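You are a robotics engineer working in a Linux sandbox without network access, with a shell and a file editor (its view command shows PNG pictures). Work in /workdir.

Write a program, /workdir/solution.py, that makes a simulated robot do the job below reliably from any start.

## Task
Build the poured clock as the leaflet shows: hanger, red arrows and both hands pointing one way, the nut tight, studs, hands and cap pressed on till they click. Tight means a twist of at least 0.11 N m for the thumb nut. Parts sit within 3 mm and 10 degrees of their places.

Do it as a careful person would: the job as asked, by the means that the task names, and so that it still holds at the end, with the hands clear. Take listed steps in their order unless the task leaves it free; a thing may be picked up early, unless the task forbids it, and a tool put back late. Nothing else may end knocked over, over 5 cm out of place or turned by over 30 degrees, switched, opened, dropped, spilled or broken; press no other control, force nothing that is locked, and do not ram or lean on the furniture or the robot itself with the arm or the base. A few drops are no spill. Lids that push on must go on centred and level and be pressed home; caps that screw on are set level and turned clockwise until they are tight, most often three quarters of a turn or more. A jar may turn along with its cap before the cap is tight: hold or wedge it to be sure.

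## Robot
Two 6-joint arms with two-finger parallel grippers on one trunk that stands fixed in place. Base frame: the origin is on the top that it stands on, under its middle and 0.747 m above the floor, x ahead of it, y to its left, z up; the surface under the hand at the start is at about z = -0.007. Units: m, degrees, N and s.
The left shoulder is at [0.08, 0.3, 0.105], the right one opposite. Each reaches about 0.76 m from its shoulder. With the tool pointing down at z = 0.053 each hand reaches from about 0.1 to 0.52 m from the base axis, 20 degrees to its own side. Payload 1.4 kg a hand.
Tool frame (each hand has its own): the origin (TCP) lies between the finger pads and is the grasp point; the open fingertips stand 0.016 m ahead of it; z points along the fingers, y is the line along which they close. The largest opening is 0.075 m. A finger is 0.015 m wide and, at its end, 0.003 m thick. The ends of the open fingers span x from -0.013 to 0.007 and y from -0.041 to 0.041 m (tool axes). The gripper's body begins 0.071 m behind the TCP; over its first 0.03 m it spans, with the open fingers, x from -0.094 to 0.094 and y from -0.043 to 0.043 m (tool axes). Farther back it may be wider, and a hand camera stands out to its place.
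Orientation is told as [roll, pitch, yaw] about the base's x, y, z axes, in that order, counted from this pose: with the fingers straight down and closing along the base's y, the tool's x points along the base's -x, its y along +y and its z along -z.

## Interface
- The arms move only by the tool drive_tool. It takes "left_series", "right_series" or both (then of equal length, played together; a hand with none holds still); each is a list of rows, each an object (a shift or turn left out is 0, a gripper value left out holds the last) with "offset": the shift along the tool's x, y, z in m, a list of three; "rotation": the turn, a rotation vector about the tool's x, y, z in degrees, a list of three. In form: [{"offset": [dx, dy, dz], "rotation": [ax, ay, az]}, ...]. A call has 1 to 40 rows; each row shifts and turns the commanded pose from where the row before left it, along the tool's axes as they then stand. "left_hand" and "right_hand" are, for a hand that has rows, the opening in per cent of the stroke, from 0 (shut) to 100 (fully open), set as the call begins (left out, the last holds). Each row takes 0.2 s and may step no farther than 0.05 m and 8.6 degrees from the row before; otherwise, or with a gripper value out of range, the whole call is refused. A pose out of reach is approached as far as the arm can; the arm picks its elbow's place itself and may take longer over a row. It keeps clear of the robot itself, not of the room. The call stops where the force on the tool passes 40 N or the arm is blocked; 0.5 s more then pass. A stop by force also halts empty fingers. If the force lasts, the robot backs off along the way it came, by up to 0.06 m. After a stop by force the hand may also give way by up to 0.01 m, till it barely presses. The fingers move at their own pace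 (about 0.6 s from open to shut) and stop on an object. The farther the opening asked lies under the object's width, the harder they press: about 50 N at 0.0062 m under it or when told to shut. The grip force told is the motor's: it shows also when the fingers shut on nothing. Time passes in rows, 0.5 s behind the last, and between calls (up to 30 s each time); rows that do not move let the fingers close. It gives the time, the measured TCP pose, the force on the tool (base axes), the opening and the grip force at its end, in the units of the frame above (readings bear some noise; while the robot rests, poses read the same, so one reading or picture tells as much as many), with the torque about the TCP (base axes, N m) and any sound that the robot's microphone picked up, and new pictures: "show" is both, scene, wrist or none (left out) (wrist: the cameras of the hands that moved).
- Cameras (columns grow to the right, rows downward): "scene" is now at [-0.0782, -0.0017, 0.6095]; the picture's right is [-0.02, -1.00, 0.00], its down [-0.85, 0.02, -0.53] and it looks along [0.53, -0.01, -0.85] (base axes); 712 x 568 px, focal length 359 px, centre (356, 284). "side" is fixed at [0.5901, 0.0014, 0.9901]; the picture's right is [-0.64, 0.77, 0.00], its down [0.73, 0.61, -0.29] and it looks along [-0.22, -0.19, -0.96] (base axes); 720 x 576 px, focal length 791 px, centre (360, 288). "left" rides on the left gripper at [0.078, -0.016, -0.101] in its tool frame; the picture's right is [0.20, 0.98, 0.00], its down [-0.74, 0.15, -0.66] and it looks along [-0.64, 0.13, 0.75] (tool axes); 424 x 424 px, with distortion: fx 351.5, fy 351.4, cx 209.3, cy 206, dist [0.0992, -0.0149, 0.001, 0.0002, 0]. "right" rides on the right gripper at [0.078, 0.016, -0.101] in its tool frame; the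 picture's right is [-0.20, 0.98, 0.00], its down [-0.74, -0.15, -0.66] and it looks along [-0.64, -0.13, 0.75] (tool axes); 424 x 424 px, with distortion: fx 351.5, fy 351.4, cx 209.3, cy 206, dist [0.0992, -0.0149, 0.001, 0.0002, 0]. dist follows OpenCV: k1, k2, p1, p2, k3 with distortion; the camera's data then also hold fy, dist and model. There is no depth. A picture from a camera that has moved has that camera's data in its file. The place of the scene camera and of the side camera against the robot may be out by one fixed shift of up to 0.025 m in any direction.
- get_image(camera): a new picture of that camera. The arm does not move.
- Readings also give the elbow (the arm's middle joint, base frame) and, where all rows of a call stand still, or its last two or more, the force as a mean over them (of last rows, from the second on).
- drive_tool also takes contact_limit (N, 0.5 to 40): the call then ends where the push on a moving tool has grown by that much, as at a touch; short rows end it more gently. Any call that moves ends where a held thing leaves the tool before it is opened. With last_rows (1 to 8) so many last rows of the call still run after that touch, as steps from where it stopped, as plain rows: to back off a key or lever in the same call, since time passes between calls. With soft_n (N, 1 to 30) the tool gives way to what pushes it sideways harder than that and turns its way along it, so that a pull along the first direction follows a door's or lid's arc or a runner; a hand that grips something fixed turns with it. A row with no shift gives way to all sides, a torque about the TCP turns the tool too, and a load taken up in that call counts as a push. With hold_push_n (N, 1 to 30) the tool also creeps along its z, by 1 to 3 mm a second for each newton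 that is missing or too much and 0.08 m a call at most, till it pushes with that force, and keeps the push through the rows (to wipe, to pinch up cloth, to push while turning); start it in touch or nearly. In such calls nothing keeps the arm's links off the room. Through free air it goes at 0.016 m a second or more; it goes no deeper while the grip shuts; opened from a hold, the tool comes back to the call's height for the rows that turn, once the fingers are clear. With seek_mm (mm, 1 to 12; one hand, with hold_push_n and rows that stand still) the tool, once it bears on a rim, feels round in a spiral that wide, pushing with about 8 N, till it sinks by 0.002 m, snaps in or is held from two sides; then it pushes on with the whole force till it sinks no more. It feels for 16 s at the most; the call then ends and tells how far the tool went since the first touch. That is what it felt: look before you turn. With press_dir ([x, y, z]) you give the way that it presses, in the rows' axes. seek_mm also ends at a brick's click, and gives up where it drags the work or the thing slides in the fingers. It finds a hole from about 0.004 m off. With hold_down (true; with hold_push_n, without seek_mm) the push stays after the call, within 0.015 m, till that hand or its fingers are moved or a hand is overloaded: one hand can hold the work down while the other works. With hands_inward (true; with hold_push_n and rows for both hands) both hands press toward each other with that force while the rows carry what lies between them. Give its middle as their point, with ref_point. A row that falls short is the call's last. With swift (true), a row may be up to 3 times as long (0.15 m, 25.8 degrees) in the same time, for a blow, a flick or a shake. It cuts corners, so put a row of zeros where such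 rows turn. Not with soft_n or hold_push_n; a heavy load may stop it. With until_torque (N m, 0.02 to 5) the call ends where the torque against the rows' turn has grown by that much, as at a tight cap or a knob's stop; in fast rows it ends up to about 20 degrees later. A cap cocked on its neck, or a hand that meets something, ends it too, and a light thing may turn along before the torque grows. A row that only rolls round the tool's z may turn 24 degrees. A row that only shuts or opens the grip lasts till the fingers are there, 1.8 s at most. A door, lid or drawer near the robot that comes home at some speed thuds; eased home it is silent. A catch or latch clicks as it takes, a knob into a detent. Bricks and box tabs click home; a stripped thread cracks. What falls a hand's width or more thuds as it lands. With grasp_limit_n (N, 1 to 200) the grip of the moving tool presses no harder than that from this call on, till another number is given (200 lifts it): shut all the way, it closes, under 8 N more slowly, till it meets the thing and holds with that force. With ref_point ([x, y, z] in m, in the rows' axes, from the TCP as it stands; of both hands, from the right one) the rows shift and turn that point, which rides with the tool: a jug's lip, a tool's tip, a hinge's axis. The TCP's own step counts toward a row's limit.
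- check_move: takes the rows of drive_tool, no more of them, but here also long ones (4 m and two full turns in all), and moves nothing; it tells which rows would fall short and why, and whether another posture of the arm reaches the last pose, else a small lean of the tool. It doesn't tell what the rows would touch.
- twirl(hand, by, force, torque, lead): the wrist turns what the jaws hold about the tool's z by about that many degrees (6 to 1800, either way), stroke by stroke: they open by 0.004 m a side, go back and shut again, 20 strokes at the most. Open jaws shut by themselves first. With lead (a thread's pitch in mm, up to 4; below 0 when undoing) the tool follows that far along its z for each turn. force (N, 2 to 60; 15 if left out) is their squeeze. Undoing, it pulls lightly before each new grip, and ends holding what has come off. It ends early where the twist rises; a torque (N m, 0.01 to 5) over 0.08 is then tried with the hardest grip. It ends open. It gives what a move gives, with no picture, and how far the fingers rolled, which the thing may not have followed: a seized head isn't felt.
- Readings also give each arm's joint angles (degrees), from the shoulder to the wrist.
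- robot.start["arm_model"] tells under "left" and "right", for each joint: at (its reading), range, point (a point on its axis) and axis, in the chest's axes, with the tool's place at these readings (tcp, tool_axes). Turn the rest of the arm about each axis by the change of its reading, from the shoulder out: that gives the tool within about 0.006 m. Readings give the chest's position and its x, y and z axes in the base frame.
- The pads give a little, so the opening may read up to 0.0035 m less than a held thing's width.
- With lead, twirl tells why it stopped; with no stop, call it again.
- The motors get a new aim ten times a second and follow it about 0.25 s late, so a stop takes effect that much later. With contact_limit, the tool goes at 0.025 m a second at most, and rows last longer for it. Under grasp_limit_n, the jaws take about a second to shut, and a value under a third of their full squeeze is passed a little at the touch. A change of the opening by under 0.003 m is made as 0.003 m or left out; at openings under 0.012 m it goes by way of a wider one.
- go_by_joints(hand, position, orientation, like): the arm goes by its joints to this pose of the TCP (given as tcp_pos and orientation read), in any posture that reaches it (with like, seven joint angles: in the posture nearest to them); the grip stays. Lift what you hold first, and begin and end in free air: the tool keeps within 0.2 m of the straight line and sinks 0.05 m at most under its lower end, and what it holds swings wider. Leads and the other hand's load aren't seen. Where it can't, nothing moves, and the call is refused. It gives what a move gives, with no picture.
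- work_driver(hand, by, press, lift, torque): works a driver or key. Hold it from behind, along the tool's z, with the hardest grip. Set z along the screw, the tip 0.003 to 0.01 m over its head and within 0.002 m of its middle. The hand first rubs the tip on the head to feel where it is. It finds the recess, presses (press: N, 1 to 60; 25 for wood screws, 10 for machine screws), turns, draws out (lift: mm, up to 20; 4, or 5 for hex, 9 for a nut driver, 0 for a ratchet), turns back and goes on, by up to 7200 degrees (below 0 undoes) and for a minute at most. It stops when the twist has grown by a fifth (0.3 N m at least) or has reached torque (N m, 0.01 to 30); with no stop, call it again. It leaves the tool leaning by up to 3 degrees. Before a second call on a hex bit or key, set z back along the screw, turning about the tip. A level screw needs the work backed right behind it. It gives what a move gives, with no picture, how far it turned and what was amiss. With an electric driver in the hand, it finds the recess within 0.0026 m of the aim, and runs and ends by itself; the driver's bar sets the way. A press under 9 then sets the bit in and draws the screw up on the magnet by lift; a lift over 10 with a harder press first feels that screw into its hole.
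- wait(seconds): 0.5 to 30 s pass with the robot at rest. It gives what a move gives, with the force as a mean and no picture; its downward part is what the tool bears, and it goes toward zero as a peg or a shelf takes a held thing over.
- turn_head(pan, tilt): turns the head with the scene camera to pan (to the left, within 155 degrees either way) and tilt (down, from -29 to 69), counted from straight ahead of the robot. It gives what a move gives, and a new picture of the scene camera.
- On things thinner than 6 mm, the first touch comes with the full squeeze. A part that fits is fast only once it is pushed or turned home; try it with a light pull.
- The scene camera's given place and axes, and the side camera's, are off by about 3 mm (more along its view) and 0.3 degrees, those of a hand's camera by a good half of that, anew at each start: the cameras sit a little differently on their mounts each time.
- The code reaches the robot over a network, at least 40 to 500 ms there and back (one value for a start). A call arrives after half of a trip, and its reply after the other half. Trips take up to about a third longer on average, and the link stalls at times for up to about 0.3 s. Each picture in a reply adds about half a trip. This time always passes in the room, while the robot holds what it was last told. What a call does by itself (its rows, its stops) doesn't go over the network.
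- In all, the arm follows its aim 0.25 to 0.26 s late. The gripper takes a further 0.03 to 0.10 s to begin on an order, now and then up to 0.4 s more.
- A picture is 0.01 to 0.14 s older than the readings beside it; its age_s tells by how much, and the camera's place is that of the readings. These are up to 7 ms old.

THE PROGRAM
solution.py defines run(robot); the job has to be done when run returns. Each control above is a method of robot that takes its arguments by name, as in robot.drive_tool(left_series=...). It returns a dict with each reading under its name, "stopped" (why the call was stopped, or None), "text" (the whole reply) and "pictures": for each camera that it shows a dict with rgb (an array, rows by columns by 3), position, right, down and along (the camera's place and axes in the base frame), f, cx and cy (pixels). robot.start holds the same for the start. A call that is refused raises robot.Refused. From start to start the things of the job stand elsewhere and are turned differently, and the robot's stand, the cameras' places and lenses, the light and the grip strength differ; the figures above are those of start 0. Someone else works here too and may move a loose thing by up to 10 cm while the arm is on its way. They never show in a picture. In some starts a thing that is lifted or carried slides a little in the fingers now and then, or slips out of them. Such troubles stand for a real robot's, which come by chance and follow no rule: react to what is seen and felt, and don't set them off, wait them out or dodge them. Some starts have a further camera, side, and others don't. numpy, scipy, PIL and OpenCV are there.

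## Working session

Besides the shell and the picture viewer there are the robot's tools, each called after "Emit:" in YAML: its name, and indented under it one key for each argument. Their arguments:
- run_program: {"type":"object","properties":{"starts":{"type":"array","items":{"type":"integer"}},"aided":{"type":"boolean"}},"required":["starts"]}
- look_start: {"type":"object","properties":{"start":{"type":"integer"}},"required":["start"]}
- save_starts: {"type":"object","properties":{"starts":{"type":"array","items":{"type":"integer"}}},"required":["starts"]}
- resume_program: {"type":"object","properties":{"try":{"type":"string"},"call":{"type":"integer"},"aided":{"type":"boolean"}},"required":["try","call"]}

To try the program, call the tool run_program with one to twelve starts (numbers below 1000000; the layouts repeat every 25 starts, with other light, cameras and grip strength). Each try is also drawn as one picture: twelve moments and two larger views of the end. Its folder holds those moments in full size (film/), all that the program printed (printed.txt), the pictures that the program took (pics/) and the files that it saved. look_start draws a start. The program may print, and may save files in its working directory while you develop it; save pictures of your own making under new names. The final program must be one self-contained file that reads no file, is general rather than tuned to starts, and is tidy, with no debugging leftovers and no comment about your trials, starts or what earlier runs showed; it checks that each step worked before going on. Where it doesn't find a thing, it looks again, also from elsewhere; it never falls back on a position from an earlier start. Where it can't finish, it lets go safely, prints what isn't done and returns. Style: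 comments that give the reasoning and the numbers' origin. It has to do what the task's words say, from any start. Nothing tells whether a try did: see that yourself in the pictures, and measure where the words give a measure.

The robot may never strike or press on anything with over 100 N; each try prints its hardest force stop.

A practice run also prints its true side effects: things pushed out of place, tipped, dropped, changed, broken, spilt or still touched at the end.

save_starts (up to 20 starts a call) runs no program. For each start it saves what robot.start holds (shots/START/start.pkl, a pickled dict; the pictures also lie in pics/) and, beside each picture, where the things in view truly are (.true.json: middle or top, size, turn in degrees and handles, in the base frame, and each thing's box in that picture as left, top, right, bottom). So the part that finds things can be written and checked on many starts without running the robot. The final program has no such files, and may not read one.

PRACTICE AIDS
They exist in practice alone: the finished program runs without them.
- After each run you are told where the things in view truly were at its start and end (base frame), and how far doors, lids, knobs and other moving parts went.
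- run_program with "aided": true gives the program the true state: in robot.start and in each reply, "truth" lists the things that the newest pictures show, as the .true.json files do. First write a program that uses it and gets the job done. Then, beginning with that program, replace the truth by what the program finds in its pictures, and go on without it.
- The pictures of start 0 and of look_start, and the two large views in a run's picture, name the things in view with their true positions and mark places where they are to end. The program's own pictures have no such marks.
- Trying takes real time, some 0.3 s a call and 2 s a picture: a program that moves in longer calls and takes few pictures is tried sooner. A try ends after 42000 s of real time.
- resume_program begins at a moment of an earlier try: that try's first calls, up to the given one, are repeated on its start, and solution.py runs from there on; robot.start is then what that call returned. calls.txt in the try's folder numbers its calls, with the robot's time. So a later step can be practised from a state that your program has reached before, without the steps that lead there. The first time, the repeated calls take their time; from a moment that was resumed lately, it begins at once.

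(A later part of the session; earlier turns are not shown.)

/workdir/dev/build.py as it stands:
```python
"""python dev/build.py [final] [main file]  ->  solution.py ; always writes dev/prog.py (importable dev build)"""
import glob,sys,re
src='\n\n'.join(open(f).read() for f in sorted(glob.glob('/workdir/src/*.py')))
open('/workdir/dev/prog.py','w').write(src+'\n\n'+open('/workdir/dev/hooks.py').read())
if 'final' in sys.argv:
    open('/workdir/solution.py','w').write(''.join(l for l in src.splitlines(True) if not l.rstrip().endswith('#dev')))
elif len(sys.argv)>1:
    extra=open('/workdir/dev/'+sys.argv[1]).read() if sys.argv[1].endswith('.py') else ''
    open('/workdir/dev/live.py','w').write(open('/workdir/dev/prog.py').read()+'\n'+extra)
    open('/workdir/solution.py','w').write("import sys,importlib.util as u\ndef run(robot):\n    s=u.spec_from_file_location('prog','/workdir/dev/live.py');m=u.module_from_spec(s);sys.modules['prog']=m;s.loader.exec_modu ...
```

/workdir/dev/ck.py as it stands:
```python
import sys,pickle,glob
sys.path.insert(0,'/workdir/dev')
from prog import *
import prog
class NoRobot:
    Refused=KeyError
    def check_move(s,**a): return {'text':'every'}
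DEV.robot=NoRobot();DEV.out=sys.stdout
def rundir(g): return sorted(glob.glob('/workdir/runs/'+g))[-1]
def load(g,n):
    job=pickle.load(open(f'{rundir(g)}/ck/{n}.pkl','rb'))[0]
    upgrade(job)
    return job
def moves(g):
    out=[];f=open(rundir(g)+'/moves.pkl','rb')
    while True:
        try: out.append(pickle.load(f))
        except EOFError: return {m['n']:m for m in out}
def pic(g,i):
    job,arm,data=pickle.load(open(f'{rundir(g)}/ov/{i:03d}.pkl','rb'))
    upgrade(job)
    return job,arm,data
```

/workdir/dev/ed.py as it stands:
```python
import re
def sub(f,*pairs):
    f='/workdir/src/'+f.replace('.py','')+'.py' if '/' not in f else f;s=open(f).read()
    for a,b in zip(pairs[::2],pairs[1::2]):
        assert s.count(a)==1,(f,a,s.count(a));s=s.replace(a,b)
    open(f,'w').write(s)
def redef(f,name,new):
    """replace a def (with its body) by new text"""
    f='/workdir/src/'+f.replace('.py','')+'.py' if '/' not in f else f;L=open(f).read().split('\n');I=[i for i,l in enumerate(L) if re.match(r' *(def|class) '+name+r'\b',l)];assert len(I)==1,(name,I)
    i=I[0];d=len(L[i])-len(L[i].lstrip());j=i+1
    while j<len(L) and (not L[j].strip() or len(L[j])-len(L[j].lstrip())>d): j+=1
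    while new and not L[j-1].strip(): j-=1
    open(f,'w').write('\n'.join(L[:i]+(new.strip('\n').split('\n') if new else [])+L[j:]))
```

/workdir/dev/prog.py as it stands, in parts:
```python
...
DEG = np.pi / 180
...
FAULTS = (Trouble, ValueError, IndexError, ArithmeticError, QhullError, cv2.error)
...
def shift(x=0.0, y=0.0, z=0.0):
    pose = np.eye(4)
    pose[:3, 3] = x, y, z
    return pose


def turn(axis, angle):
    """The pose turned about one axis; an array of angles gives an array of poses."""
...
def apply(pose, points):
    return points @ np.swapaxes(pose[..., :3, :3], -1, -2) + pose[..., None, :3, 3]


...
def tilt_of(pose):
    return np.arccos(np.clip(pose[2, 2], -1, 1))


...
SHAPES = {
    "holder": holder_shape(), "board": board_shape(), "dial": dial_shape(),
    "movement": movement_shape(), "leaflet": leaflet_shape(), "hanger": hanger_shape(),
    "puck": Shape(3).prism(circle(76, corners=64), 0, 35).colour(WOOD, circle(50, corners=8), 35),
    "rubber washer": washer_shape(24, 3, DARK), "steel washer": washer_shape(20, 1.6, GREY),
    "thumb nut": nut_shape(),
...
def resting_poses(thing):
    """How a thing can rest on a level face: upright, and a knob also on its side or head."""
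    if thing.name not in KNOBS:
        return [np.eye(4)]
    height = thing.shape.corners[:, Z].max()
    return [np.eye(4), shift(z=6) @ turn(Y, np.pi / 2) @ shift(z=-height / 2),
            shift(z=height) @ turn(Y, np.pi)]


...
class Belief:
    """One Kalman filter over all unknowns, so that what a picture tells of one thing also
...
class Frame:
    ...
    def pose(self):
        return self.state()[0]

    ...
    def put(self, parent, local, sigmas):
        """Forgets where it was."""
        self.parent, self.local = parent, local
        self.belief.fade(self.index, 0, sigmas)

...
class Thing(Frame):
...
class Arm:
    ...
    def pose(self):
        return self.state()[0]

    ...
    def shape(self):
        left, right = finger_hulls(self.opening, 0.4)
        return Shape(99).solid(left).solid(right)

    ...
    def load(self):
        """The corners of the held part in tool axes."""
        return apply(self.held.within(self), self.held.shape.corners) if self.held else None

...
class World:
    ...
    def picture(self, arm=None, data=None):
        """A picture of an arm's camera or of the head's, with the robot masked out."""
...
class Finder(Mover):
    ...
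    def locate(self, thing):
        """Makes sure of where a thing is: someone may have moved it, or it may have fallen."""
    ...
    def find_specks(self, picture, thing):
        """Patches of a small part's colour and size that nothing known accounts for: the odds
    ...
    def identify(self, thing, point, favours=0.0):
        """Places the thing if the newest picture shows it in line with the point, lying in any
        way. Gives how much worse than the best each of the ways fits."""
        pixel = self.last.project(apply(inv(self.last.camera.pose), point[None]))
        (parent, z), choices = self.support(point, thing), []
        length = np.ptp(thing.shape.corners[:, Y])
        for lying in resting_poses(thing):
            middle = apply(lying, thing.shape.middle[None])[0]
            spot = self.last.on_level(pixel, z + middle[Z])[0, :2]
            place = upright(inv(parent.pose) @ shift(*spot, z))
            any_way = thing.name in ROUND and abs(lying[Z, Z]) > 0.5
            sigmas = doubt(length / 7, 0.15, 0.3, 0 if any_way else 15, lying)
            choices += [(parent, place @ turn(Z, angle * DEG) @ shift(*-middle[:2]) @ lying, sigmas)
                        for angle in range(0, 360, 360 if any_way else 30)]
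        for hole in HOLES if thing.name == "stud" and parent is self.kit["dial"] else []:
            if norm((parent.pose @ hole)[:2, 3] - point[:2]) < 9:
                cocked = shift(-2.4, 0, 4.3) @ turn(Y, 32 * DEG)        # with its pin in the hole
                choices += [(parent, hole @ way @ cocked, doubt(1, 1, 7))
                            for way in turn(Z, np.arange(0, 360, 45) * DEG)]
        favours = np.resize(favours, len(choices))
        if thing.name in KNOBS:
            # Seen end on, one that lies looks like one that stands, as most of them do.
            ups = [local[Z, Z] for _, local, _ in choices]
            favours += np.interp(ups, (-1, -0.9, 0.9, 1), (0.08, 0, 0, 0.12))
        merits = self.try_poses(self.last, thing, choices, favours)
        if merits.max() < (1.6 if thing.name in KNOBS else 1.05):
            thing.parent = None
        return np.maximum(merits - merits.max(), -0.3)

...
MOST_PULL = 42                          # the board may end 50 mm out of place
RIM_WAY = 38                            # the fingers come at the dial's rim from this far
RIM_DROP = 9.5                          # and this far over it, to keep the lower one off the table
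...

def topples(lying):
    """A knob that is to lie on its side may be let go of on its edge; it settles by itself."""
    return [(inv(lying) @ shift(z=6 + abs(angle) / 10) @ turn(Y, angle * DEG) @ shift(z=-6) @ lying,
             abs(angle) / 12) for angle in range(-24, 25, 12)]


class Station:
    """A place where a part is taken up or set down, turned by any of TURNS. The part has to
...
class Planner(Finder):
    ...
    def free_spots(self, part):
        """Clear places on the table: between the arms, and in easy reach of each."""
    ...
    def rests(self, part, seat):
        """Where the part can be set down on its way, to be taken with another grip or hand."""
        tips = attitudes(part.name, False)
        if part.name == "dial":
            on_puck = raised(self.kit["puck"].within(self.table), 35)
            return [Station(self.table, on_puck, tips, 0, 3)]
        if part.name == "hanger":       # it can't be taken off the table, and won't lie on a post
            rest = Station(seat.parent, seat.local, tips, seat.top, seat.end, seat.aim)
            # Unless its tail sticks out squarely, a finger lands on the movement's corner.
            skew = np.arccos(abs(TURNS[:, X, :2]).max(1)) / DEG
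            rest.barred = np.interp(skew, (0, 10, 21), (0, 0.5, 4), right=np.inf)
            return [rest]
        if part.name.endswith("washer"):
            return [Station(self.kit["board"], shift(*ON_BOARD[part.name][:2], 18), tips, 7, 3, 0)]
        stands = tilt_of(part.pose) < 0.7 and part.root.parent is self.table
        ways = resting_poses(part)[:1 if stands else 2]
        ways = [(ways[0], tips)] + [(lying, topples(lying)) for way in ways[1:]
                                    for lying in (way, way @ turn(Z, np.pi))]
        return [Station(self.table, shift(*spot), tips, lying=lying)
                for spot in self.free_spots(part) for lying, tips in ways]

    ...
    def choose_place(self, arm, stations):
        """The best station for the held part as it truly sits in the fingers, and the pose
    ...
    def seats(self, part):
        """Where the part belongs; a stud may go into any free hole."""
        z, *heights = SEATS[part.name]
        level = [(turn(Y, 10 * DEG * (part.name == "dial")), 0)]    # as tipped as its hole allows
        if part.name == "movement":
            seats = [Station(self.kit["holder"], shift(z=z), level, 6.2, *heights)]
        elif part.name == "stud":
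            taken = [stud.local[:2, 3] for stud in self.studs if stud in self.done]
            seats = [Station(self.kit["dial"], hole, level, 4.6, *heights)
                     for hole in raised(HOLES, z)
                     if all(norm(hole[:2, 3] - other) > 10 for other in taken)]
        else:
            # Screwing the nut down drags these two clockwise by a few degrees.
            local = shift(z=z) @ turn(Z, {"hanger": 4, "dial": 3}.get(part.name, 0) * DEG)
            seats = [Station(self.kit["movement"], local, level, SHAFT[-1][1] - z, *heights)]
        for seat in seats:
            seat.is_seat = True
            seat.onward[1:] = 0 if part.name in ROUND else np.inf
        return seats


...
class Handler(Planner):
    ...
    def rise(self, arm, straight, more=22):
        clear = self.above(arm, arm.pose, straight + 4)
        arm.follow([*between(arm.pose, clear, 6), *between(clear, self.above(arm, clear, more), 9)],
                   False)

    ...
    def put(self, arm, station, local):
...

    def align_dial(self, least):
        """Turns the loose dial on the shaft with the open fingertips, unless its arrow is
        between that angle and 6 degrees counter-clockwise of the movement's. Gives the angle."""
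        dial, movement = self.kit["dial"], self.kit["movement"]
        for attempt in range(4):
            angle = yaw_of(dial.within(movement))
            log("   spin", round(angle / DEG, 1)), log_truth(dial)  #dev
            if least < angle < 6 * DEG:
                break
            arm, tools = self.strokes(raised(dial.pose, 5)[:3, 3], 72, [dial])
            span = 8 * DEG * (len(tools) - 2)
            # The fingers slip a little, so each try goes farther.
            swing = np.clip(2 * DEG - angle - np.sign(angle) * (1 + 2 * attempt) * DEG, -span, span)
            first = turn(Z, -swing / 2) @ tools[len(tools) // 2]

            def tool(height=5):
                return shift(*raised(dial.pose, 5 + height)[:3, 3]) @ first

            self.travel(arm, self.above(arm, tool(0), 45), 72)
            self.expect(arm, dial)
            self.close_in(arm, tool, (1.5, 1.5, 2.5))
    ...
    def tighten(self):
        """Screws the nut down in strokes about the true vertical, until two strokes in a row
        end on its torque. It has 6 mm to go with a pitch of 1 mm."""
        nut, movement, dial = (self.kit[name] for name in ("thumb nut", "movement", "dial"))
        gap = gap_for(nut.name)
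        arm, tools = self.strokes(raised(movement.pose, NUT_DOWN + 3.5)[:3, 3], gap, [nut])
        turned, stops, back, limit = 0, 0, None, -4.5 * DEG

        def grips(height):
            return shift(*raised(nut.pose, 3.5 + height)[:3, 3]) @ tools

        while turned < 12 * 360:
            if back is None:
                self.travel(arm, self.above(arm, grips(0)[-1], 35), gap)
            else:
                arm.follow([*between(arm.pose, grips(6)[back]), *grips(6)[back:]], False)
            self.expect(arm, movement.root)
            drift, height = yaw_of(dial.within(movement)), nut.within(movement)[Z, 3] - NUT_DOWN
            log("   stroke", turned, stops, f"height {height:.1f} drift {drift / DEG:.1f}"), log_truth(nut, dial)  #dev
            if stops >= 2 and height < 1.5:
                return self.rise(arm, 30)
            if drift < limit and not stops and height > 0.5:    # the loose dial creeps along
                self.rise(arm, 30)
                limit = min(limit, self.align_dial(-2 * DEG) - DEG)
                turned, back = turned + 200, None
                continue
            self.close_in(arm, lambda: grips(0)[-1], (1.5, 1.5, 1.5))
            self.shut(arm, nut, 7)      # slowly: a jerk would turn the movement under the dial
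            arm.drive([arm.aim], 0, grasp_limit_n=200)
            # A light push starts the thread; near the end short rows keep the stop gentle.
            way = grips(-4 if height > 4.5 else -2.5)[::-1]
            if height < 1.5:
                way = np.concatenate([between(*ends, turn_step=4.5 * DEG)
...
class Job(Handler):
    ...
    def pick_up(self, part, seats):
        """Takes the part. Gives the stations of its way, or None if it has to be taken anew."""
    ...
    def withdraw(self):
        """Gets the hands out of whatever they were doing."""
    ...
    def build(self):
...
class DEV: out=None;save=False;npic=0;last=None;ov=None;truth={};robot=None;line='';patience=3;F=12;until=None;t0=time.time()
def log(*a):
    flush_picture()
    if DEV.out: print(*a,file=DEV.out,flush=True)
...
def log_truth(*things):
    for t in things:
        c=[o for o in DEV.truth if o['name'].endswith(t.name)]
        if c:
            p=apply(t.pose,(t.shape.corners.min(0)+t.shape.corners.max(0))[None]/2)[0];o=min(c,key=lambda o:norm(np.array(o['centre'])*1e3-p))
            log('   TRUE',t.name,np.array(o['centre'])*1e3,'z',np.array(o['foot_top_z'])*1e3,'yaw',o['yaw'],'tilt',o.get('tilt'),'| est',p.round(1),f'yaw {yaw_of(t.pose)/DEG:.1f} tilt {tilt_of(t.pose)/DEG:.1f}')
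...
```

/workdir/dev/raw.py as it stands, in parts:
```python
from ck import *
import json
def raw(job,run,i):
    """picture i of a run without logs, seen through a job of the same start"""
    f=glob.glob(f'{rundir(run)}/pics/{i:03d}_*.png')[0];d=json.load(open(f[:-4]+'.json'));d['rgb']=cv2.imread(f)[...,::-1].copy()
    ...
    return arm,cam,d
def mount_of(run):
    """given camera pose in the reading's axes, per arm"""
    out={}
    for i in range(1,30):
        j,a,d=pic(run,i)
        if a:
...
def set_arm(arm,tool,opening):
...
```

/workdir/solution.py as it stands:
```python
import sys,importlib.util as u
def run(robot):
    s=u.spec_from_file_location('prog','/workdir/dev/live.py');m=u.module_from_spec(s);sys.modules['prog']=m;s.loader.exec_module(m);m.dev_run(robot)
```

```bash
cd /workdir/dev; ./E <<'X'
from ed import *
sub('j_handling','''    def align_dial(self, least):
        """Turns the loose dial on the shaft with the open fingertips, unless its arrow is
        between that angle and 6 degrees counter-clockwise of the movement's. Gives the angle."""
''','''    def align_dial(self, aim, leeway):
        """Turns the loose dial on the shaft with the open fingertips, until the angle from the
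        movement's arrow to its own is within the leeway of the aim. Gives that angle."""
''','''            log("   spin", round(angle / DEG, 1)), log_truth(dial)  #dev
            if least < angle < 6 * DEG:''','''            log("   spin", round(angle / DEG, 1)), log_truth(dial, self.kit["hanger"])  #dev
            if abs(miss := aim - angle) < leeway:''',
'swing = np.clip(2 * DEG - angle - np.sign(angle) * (1 + 2 * attempt) * DEG, -span, span)','swing = np.clip(miss + np.sign(miss) * (1 + 2 * attempt) * DEG, -span, span)',
'0, 0, None, -4.5 * DEG','0, 0, None, 2.5 * DEG',
'log_truth(nut, dial)','log_truth(nut, dial, self.kit["hanger"])',
'''            if drift < limit and not stops and height > 0.5:    # the loose dial creeps along
                self.rise(arm, 30)
                limit = min(limit, self.align_dial(-2 * DEG) - DEG)
''','''            # The loose dial creeps, and the hanger with it, by about a degree for each millimetre
            # that the nut goes down. Both are set right while they can still be turned.
            if abs(drift) > limit + height * DEG and not stops and height > 0.5:
                self.rise(arm, 30)
                limit = max(limit, abs(self.align_dial(0, 2 * DEG)) + DEG)
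''')
sub('k_job','self.align_dial(-2 * DEG)','self.align_dial(CREEP, 3 * DEG)')
sub('i_planning','''            # Screwing the nut down drags these two clockwise by a few degrees.
            local = shift(z=z) @ turn(Z, {"hanger": 4, "dial": 3}.get(part.name, 0) * DEG)
''','''            local = shift(z=z) @ turn(Z, CREEP * (part.name in ("hanger", "dial")))
''','''RIM_WAY = 38 ''','''CREEP = 3 * DEG                         # the nut mostly drags hanger and dial this far clockwise
RIM_WAY = 38 ''',
'''def topples(lying):
    """A knob that is to lie on its side may be let go of on its edge; it settles by itself."""
    return [(inv(lying) @ shift(z=6 + abs(angle) / 10) @ turn(Y, angle * DEG) @ shift(z=-6) @ lying,
             abs(angle) / 12) for angle in range(-24, 25, 12)]
''','''def topples(name, lying):
    """A knob that is to lie on its side may be let go of on its edge; it settles by itself.
    Tipped 30 degrees toward its top, the cap would settle on its bevel instead."""
    return [(inv(lying) @ shift(z=6 + abs(angle) / 10) @ turn(Y, angle * DEG) @ shift(z=-6) @ lying,
             abs(angle) / 12) for angle in range(-24, 13 if name == "cap" else 25, 12)]
''','(lying, topples(lying)) for way','(lying, topples(part.name, lying)) for way')
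sub('b_shapes','''    """How a thing can rest on a level face: upright, and a knob also on its side or head."""
''','''    """How a thing can rest on a level face: upright, a knob also on its side or head, and the
    cap on its bevel."""
''','''    return [np.eye(4), shift(z=6) @ turn(Y, np.pi / 2) @ shift(z=-height / 2),
            shift(z=height) @ turn(Y, np.pi)]''','''    ways = [(height / 2, 0), (6, 90), (height / 2, 180)] + [(6.4, 133)] * (thing.name == "cap")
    return [shift(z=z) @ turn(Y, tilt * DEG) @ shift(z=-height / 2) for z, tilt in ways]''')
sub('h_search','abs(lying[Z, Z]) > 0.5','abs(lying[Z, Z]) > 0.9')
X
python build.py run; ./E <<'X'
from raw import *
import re
c=Thing(Belief(),'cap',SHAPES['cap'])
print([apply(p,c.shape.corners)[:,2].min().round(2) for p in resting_poses(c)])
M=mount_of('099_start219')
DEV.out=None
job=load('099_start219',712);cap=job.kit['cap']
for i,op in [(826,75),(829,75),(832,75),(835,75),(840,31),(849,75),(852,75),(855,75),(860,31),(937,75),(940,75),(943,75),(948,31),(1073,75),(1076,75),(1079,75),(1171,75),(1174,75)]:
    arm,cam,d=raw(job,'098_start219',i);set_arm(arm,cam@inv(M[arm.name]),op);cap.parent=None
    job.last=job.picture(arm,d);s=sorted(job.find_specks(job.last,cap),key=lambda a:a[0])
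    if not s: print(i,'none');continue
    rec=[];tp=job.try_poses
    job.try_poses=lambda *a:(rec.append(tp(*a)),rec[-1])[1]
    job.identify(cap,s[0][1]);del job.try_poses;m=rec[0]
    print(i,'up %.2f side %.2f head %.2f bevel %.2f'%(m[0],m[1:13].max(),m[13],m[14:].max()),cap.parent and (cap.middle,cap.pose[:3,2]))
X
```

```text
[np.float64(0.0), np.float64(0.0), np.float64(0.0), np.float64(0.03)]
826 up 0.00 side 2.82 head 2.58 bevel 2.85 (array([260.17, 412.56,   5.26]), array([-0.43, -0.64, -0.63]))
829 up 0.00 side 2.16 head 0.00 bevel 2.51 (array([261.44, 412.6 ,   4.38]), array([-0.41, -0.6 , -0.68]))
832 up 0.00 side 2.40 head 0.00 bevel 2.73 (array([260.97, 412.2 ,   4.49]), array([-0.37, -0.63, -0.68]))
835 up 0.00 side 2.77 head 0.00 bevel 2.82 (array([262.  , 411.68,   4.74]), array([-0.41, -0.6 , -0.68]))
840 up 2.47 side 2.44 head 0.00 bevel 2.71 (array([262.15, 414.44,   4.11]), array([-0.39, -0.62, -0.68]))
849 up 2.58 side 2.84 head 2.63 bevel 2.85 (array([261.09, 413.38,   4.51]), array([-0.39, -0.61, -0.68]))
852 up 0.00 side 2.13 head 0.00 bevel 2.50 (array([261.37, 412.98,   4.45]), array([-0.41, -0.6 , -0.68]))
855 up 0.00 side 2.77 head 0.00 bevel 2.84 (array([260.96, 412.62,   4.61]), array([-0.38, -0.63, -0.68]))
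860 up 0.00 side 2.39 head 0.00 bevel 2.56 (array([261.65, 413.54,   3.83]), array([-0.38, -0.62, -0.68]))
937 up 2.75 side 2.84 head 2.75 bevel 2.85 (array([149.23, -30.12,   4.82]), array([-0.29,  0.69, -0.66]))
940 up 0.00 side 2.30 head 0.00 bevel 2.65 (array([148.89, -32.09,   4.05]), array([-0.3 ,  0.67, -0.68]))
943 up 0.00 side 2.72 head 0.00 bevel 2.81 (array([147.79, -30.4 ,   5.09]), array([-0.3 ,  0.68, -0.66]))
948 up 0.00 side 2.62 head 2.50 bevel 2.83 (array([149.91, -32.14,   4.04]), array([-0.31,  0.66, -0.68]))
1073 up 2.75 side 2.80 head 2.68 bevel 2.85 (array([150.72, -32.89,   4.64]), array([-0.23,  0.7 , -0.68]))
1076 up 0.00 side 2.43 head 0.00 bevel 2.68 (array([150.33, -34.61,   4.09]), array([-0.23,  0.7 , -0.68]))
1079 up 0.00 side 2.76 head 0.00 bevel 2.79 (array([150.18, -33.28,   4.42]), array([-0.25,  0.69, -0.68]))
1171 up 0.00 side 2.80 head 0.00 bevel 2.87 (array([155.8 , -25.39,   4.49]), array([-0.65,  0.33, -0.68]))
1174 up 0.00 side 2.52 head 0.00 bevel 2.74 (array([155.32, -26.64,   4.49]), array([-0.64,  0.36, -0.68]))
```

```bash
cd /workdir/dev; ./E <<'X'
from raw import *
job=load('099_start219',712)
a=raw(job,'098_start219',803)[1];b=raw(job,'098_start219',815)[1]
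print('tilt at release',tilt_of(b@inv(a))/DEG)
X
grep -h -B1 -A3 "TRUE cap.*tilt \(9\|8\|13\)[0-9] " ../runs/0*/log.txt | grep TRUE | cut -c1-120 | head; ls ../runs | wc -l
```

```text
tilt at release 67.40078261900545
263
```

```bash
cd /workdir; ls runs/*/log.txt | wc -l; grep "TRUE cap" runs/*/log.txt | awk '{for(i=1;i<=NF;i++) if($i=="tilt"){if($(i+1)>20) print; break}}' | cut -c1-170 | head -20
```

```text
145
```

```bash
cd /workdir/dev; ./E <<'X'
from ed import *
sub('h_search','np.interp(ups, (-1, -0.9, 0.9, 1), (0.08, 0, 0, 0.12))','np.interp(ups, (-1, -0.7, 0, 0.9, 1), (0.08, -0.05, 0, 0, 0.12))')
X
cat > t_cap.py <<'X'
def main(robot,job):
    cap=job.kit['cap'];DEV.patience=6;seats=job.seats(cap)
    def tip(l,a): return [(inv(l)@shift(z=6+abs(a)/10)@turn(Y,a*DEG)@shift(z=-6)@l,0)]
    for want in ([-24],[0],[-12],[12],[0],[-12],[-24]):
        try:
            if not isinstance(cap.parent,Arm): job.pick_up(cap,seats)
            arm=cap.parent;way=resting_poses(cap)[1]
            for angles in (want,[-12],[12],[-24],[24],[-36]):
                st=[Station(job.table,shift(*s),tip(l,a),lying=l) for s in job.free_spots(cap) for l in (way,way@turn(Z,np.pi)) for a in angles]
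                station,local=job.choose_place(arm,st)
                if station: break
            job.put(arm,station,local)
            t=[o for o in DEV.truth if o['name'].endswith('cap')]
            print('want',want,'used',angles,'true tilt',t and t[0].get('tilt'),'est',round(tilt_of(cap.pose)/DEG))
        except FAULTS as e:
            print('trouble',e);job.withdraw()
            if not isinstance(cap.parent,Arm): job.locate(cap)
    job.build()
X
python build.py t_cap.py; echo "099_start219 712" > resume.txt
```

```text
(no output)
```

Emit:
resume_program:
  try: "099_start219"
  call: 712
  aided: true

```text
start 219: the program ran to its end; ended at 1449 s after 375 calls; force stops 0; side effects: none; picture: runs/100_start219/film.png
truly, at the start (base frame, m): clock holder middle [0.317, 0.087, 0.015], turned 91.0 degrees; clock movement middle [0.119, 0.063, 0.027], turned 37.0 degrees; steel hanger middle [0.365, -0.125, 0.017], turned -80.0 degrees; rubber washer middle [0.228, -0.148, 0.018], turned -170.0 degrees; poured dial middle [0.28, 0.299, 0.036], turned -110.0 degrees; steel washer middle [0.236, -0.197, 0.017], turned -170.0 degrees; thumb nut middle [0.245, -0.246, 0.02], turned -170.0 degrees; hour stud middle [0.318, -0.171, 0.013], turned 156.0 degrees; hour stud middle [0.165, -0.02, 0.005], turned 99.0 degrees; hour stud middle [0.173, -0.119, 0.005], turned 9.0 degrees; hour stud middle [0.48, -0.233, 0.005], turned -128.0 degrees; hour hand middle [0.393, -0.186, 0.02], turned 100.0 degrees; minute hand middle [0.388, -0.237, 0.02], turned 100.0 degrees; red cap middle [0.119, 0.356, 0.004], turned 112.0 degrees; wooden puck middle [0.28, 0.299, 0.016], turned -150.0 degrees; parts board middle [0.322, -0.193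, 0.011], turned -80.0 degrees
truly, at the end (base frame, m): clock holder middle [0.317, 0.087, 0.015], turned 91.0 degrees; clock movement middle [0.33, 0.087, 0.039], turned 91.0 degrees; steel hanger middle [0.306, 0.087, 0.028], turned 90.0 degrees; rubber washer middle [0.33, 0.087, 0.03], turned -164.0 degrees; poured dial middle [0.33, 0.087, 0.034], turned 88.0 degrees; steel washer middle [0.33, 0.087, 0.037], turned -147.0 degrees; thumb nut middle [0.33, 0.087, 0.042], turned -119.0 degrees; hour stud middle [0.39, 0.084, 0.039], turned -165.0 degrees; hour stud middle [0.332, 0.147, 0.039], turned 177.0 degrees; hour stud middle [0.27, 0.089, 0.039], turned 38.0 degrees; hour stud middle [0.327, 0.027, 0.039], turned -90.0 degrees; hour hand middle [0.314, 0.087, 0.052], turned 90.0 degrees; minute hand middle [0.3, 0.087, 0.059], turned 91.0 degrees; red cap middle [0.33, 0.087, 0.068], turned 10.0 degrees; wooden puck middle [0.28, 0.299, 0.016], turned -150.0 degrees; parts board middle [0.322, -0.193, 0.011], turned -80.0 degrees
want [-24] used [-24] true tilt 136 est 133
want [0] used [0] true tilt 91 est 90
want [-12] used [-12] true tilt 91 est 90
want [12] used [12] true tilt 90 est 90
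want [0] used [0] true tilt 90 est 90
want [-12] used [-12] true tilt 90 est 90
want [-24] used [-24] true tilt 137 est 134
The clock is built.
```

```bash
cd /workdir/dev; ./E <<'X'
from ed import *
sub('i_planning','''    Tipped 30 degrees toward its top, the cap would settle on its bevel instead."""
''','''    From over 20 degrees the cap would tumble on and end on its bevel."""
    most = 12 if name == "cap" else 24
''','range(-24, 13 if name == "cap" else 25, 12)','range(-most, most + 1, 12)')
sub('b_shapes','(6.4, 133)','(6.5, 135)')
X
python build.py run; cd ..; rm -rf runs/100_*/{ov,ck,pics} runs/098_*/pics runs/099_*/{ov,pics}; find . -type f | wc -l; cat src/g_motion.py | sed -n '150,226p'
```

```text
2842
        return np.transpose([np.interp(steps, rows, angles) for angles in way.T]), bool(clear)

    @staticmethod
    def is_parked(arm):
        return abs(arm.aim - PARKED).max() < 2 * DEG

    def park(self, arm):
        if not self.is_parked(arm):
            arm.drive(self.route(arm, PARKED, arm.opening)[0])

    def make_way_for(self, arm):
        """Only one arm is out over the table at a time."""
        self.park(self.arms[arm.side > 0])

    def travel(self, arm, tool, opening=None):
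        self.make_way_for(arm)
        goal = arm.joints_at(tool)
        if joint_room(goal) < -DEG:
            raise Trouble(f"a pose is out of the {arm.name} arm's reach")
        for _ in range(2):
            way, clear = self.route(arm, goal, opening or arm.opening)
            if clear:
                arm.trim = np.zeros(6)
                arm.drive([*way, goal, goal], opening)
                return arm.resync()
            self.park(arm)
        raise NoWay(f"there is no clear way for the {arm.name} arm")

    def look(self, arm):
        self.last = self.picture(arm)
        return self.observe(self.last)

    def viewpoint(self, arm, point, distance, slant, roll, across):
        """Cost and pose of the tool that shows the point above the gap between the fingers,
        seen at about that slant from straight above, with the wrist rolled about so far, and
        with the line of sight square to the direction across."""
        sight = (arm.camera.local @ [0, -0.25 * distance, 0.97 * distance, 1])[:3]
        yaws, leans = grid(np.arange(0, 360, 10), np.arange(-25, 56, 8)).T * DEG
        # At the end of its reach, the hand looks down steeply only when it is rolled over.
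        tools = leaning(yaws, leans) @ turn(Z, np.c_[[0, -112, 112]] * DEG)
        tools = shift(*point) @ tools.reshape(-1, 4, 4) @ shift(*-sight)
        joints = arm.joints_at(tools)
        fine = joint_room(joints) > 4 * DEG
        if not fine.any():
            return np.inf, None
        tools, joints = tools[fine], joints[fine]
        # The arm may not be calibrated yet, so it must also be clear 20 mm lower down.
        relief = self.relief(arm)
        crowding = relief.crowding(arm, raised(tools, -20), STROKE, arm.load)
        sights = ((tools @ arm.camera.local)[:, :3, 3] - point) / distance
        if distance < 260:
            # A small thing should be seen down to its foot. From under 170 mm the fingers allow
            # only flat views; if those are barred, one from farther off is better.
            rays = point + sights[:, None] * np.c_[12:120:3] - [0, 0, 6]
            barred = (rays[..., Z] < relief.height(rays, 0)).any(1)
            crowding += barred * (BLOCKED if distance < 170 else 5)
        cost = (np.where(crowding >= BLOCKED, np.inf, 0.3 * crowding) + 0.5 * abs(joints[:, 4])
                + 2 * abs(np.arccos(sights[:, Z].clip(-1, 1)) - slant * DEG)
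                + 0.5 * abs(joints[:, 5] - roll * DEG) + 6 * (sights @ across) ** 2
                + np.interp(joints[:, 2] / DEG, (22, 32), (0.5, 0))
                + np.interp(joint_room(joints) / DEG, (4, 9), (0.5, 0)))
        return cost.min(), tools[cost.argmin()]

    def view(self, point, distance, slant=35, roll=0.0, arms=None, across=(0, 0, 0)):
        """Looks at a point with the hand camera that gets there best. Gives what it saw."""
        self.last = None
        for farther in (0, 30, 70, 150, 260) if distance < 350 else (0, -50, -100, -160):
            offers = [(*self.viewpoint(arm, point, distance + farther, slant, roll, across), arm)
                      for arm in arms or self.arms]
            # An arm that is out already is sooner there; one that holds a part sees less.
            cost, tool, arm = min(offers, key=lambda offer: offer[0] + 2 * bool(offer[2].held)
                                  + 0.4 * self.is_parked(offer[2]))
            if cost < np.inf:
                with contextlib.suppress(NoWay):
                    self.travel(arm, tool, None if arm.held else STROKE)
                    return self.look(arm)
        return set()
```

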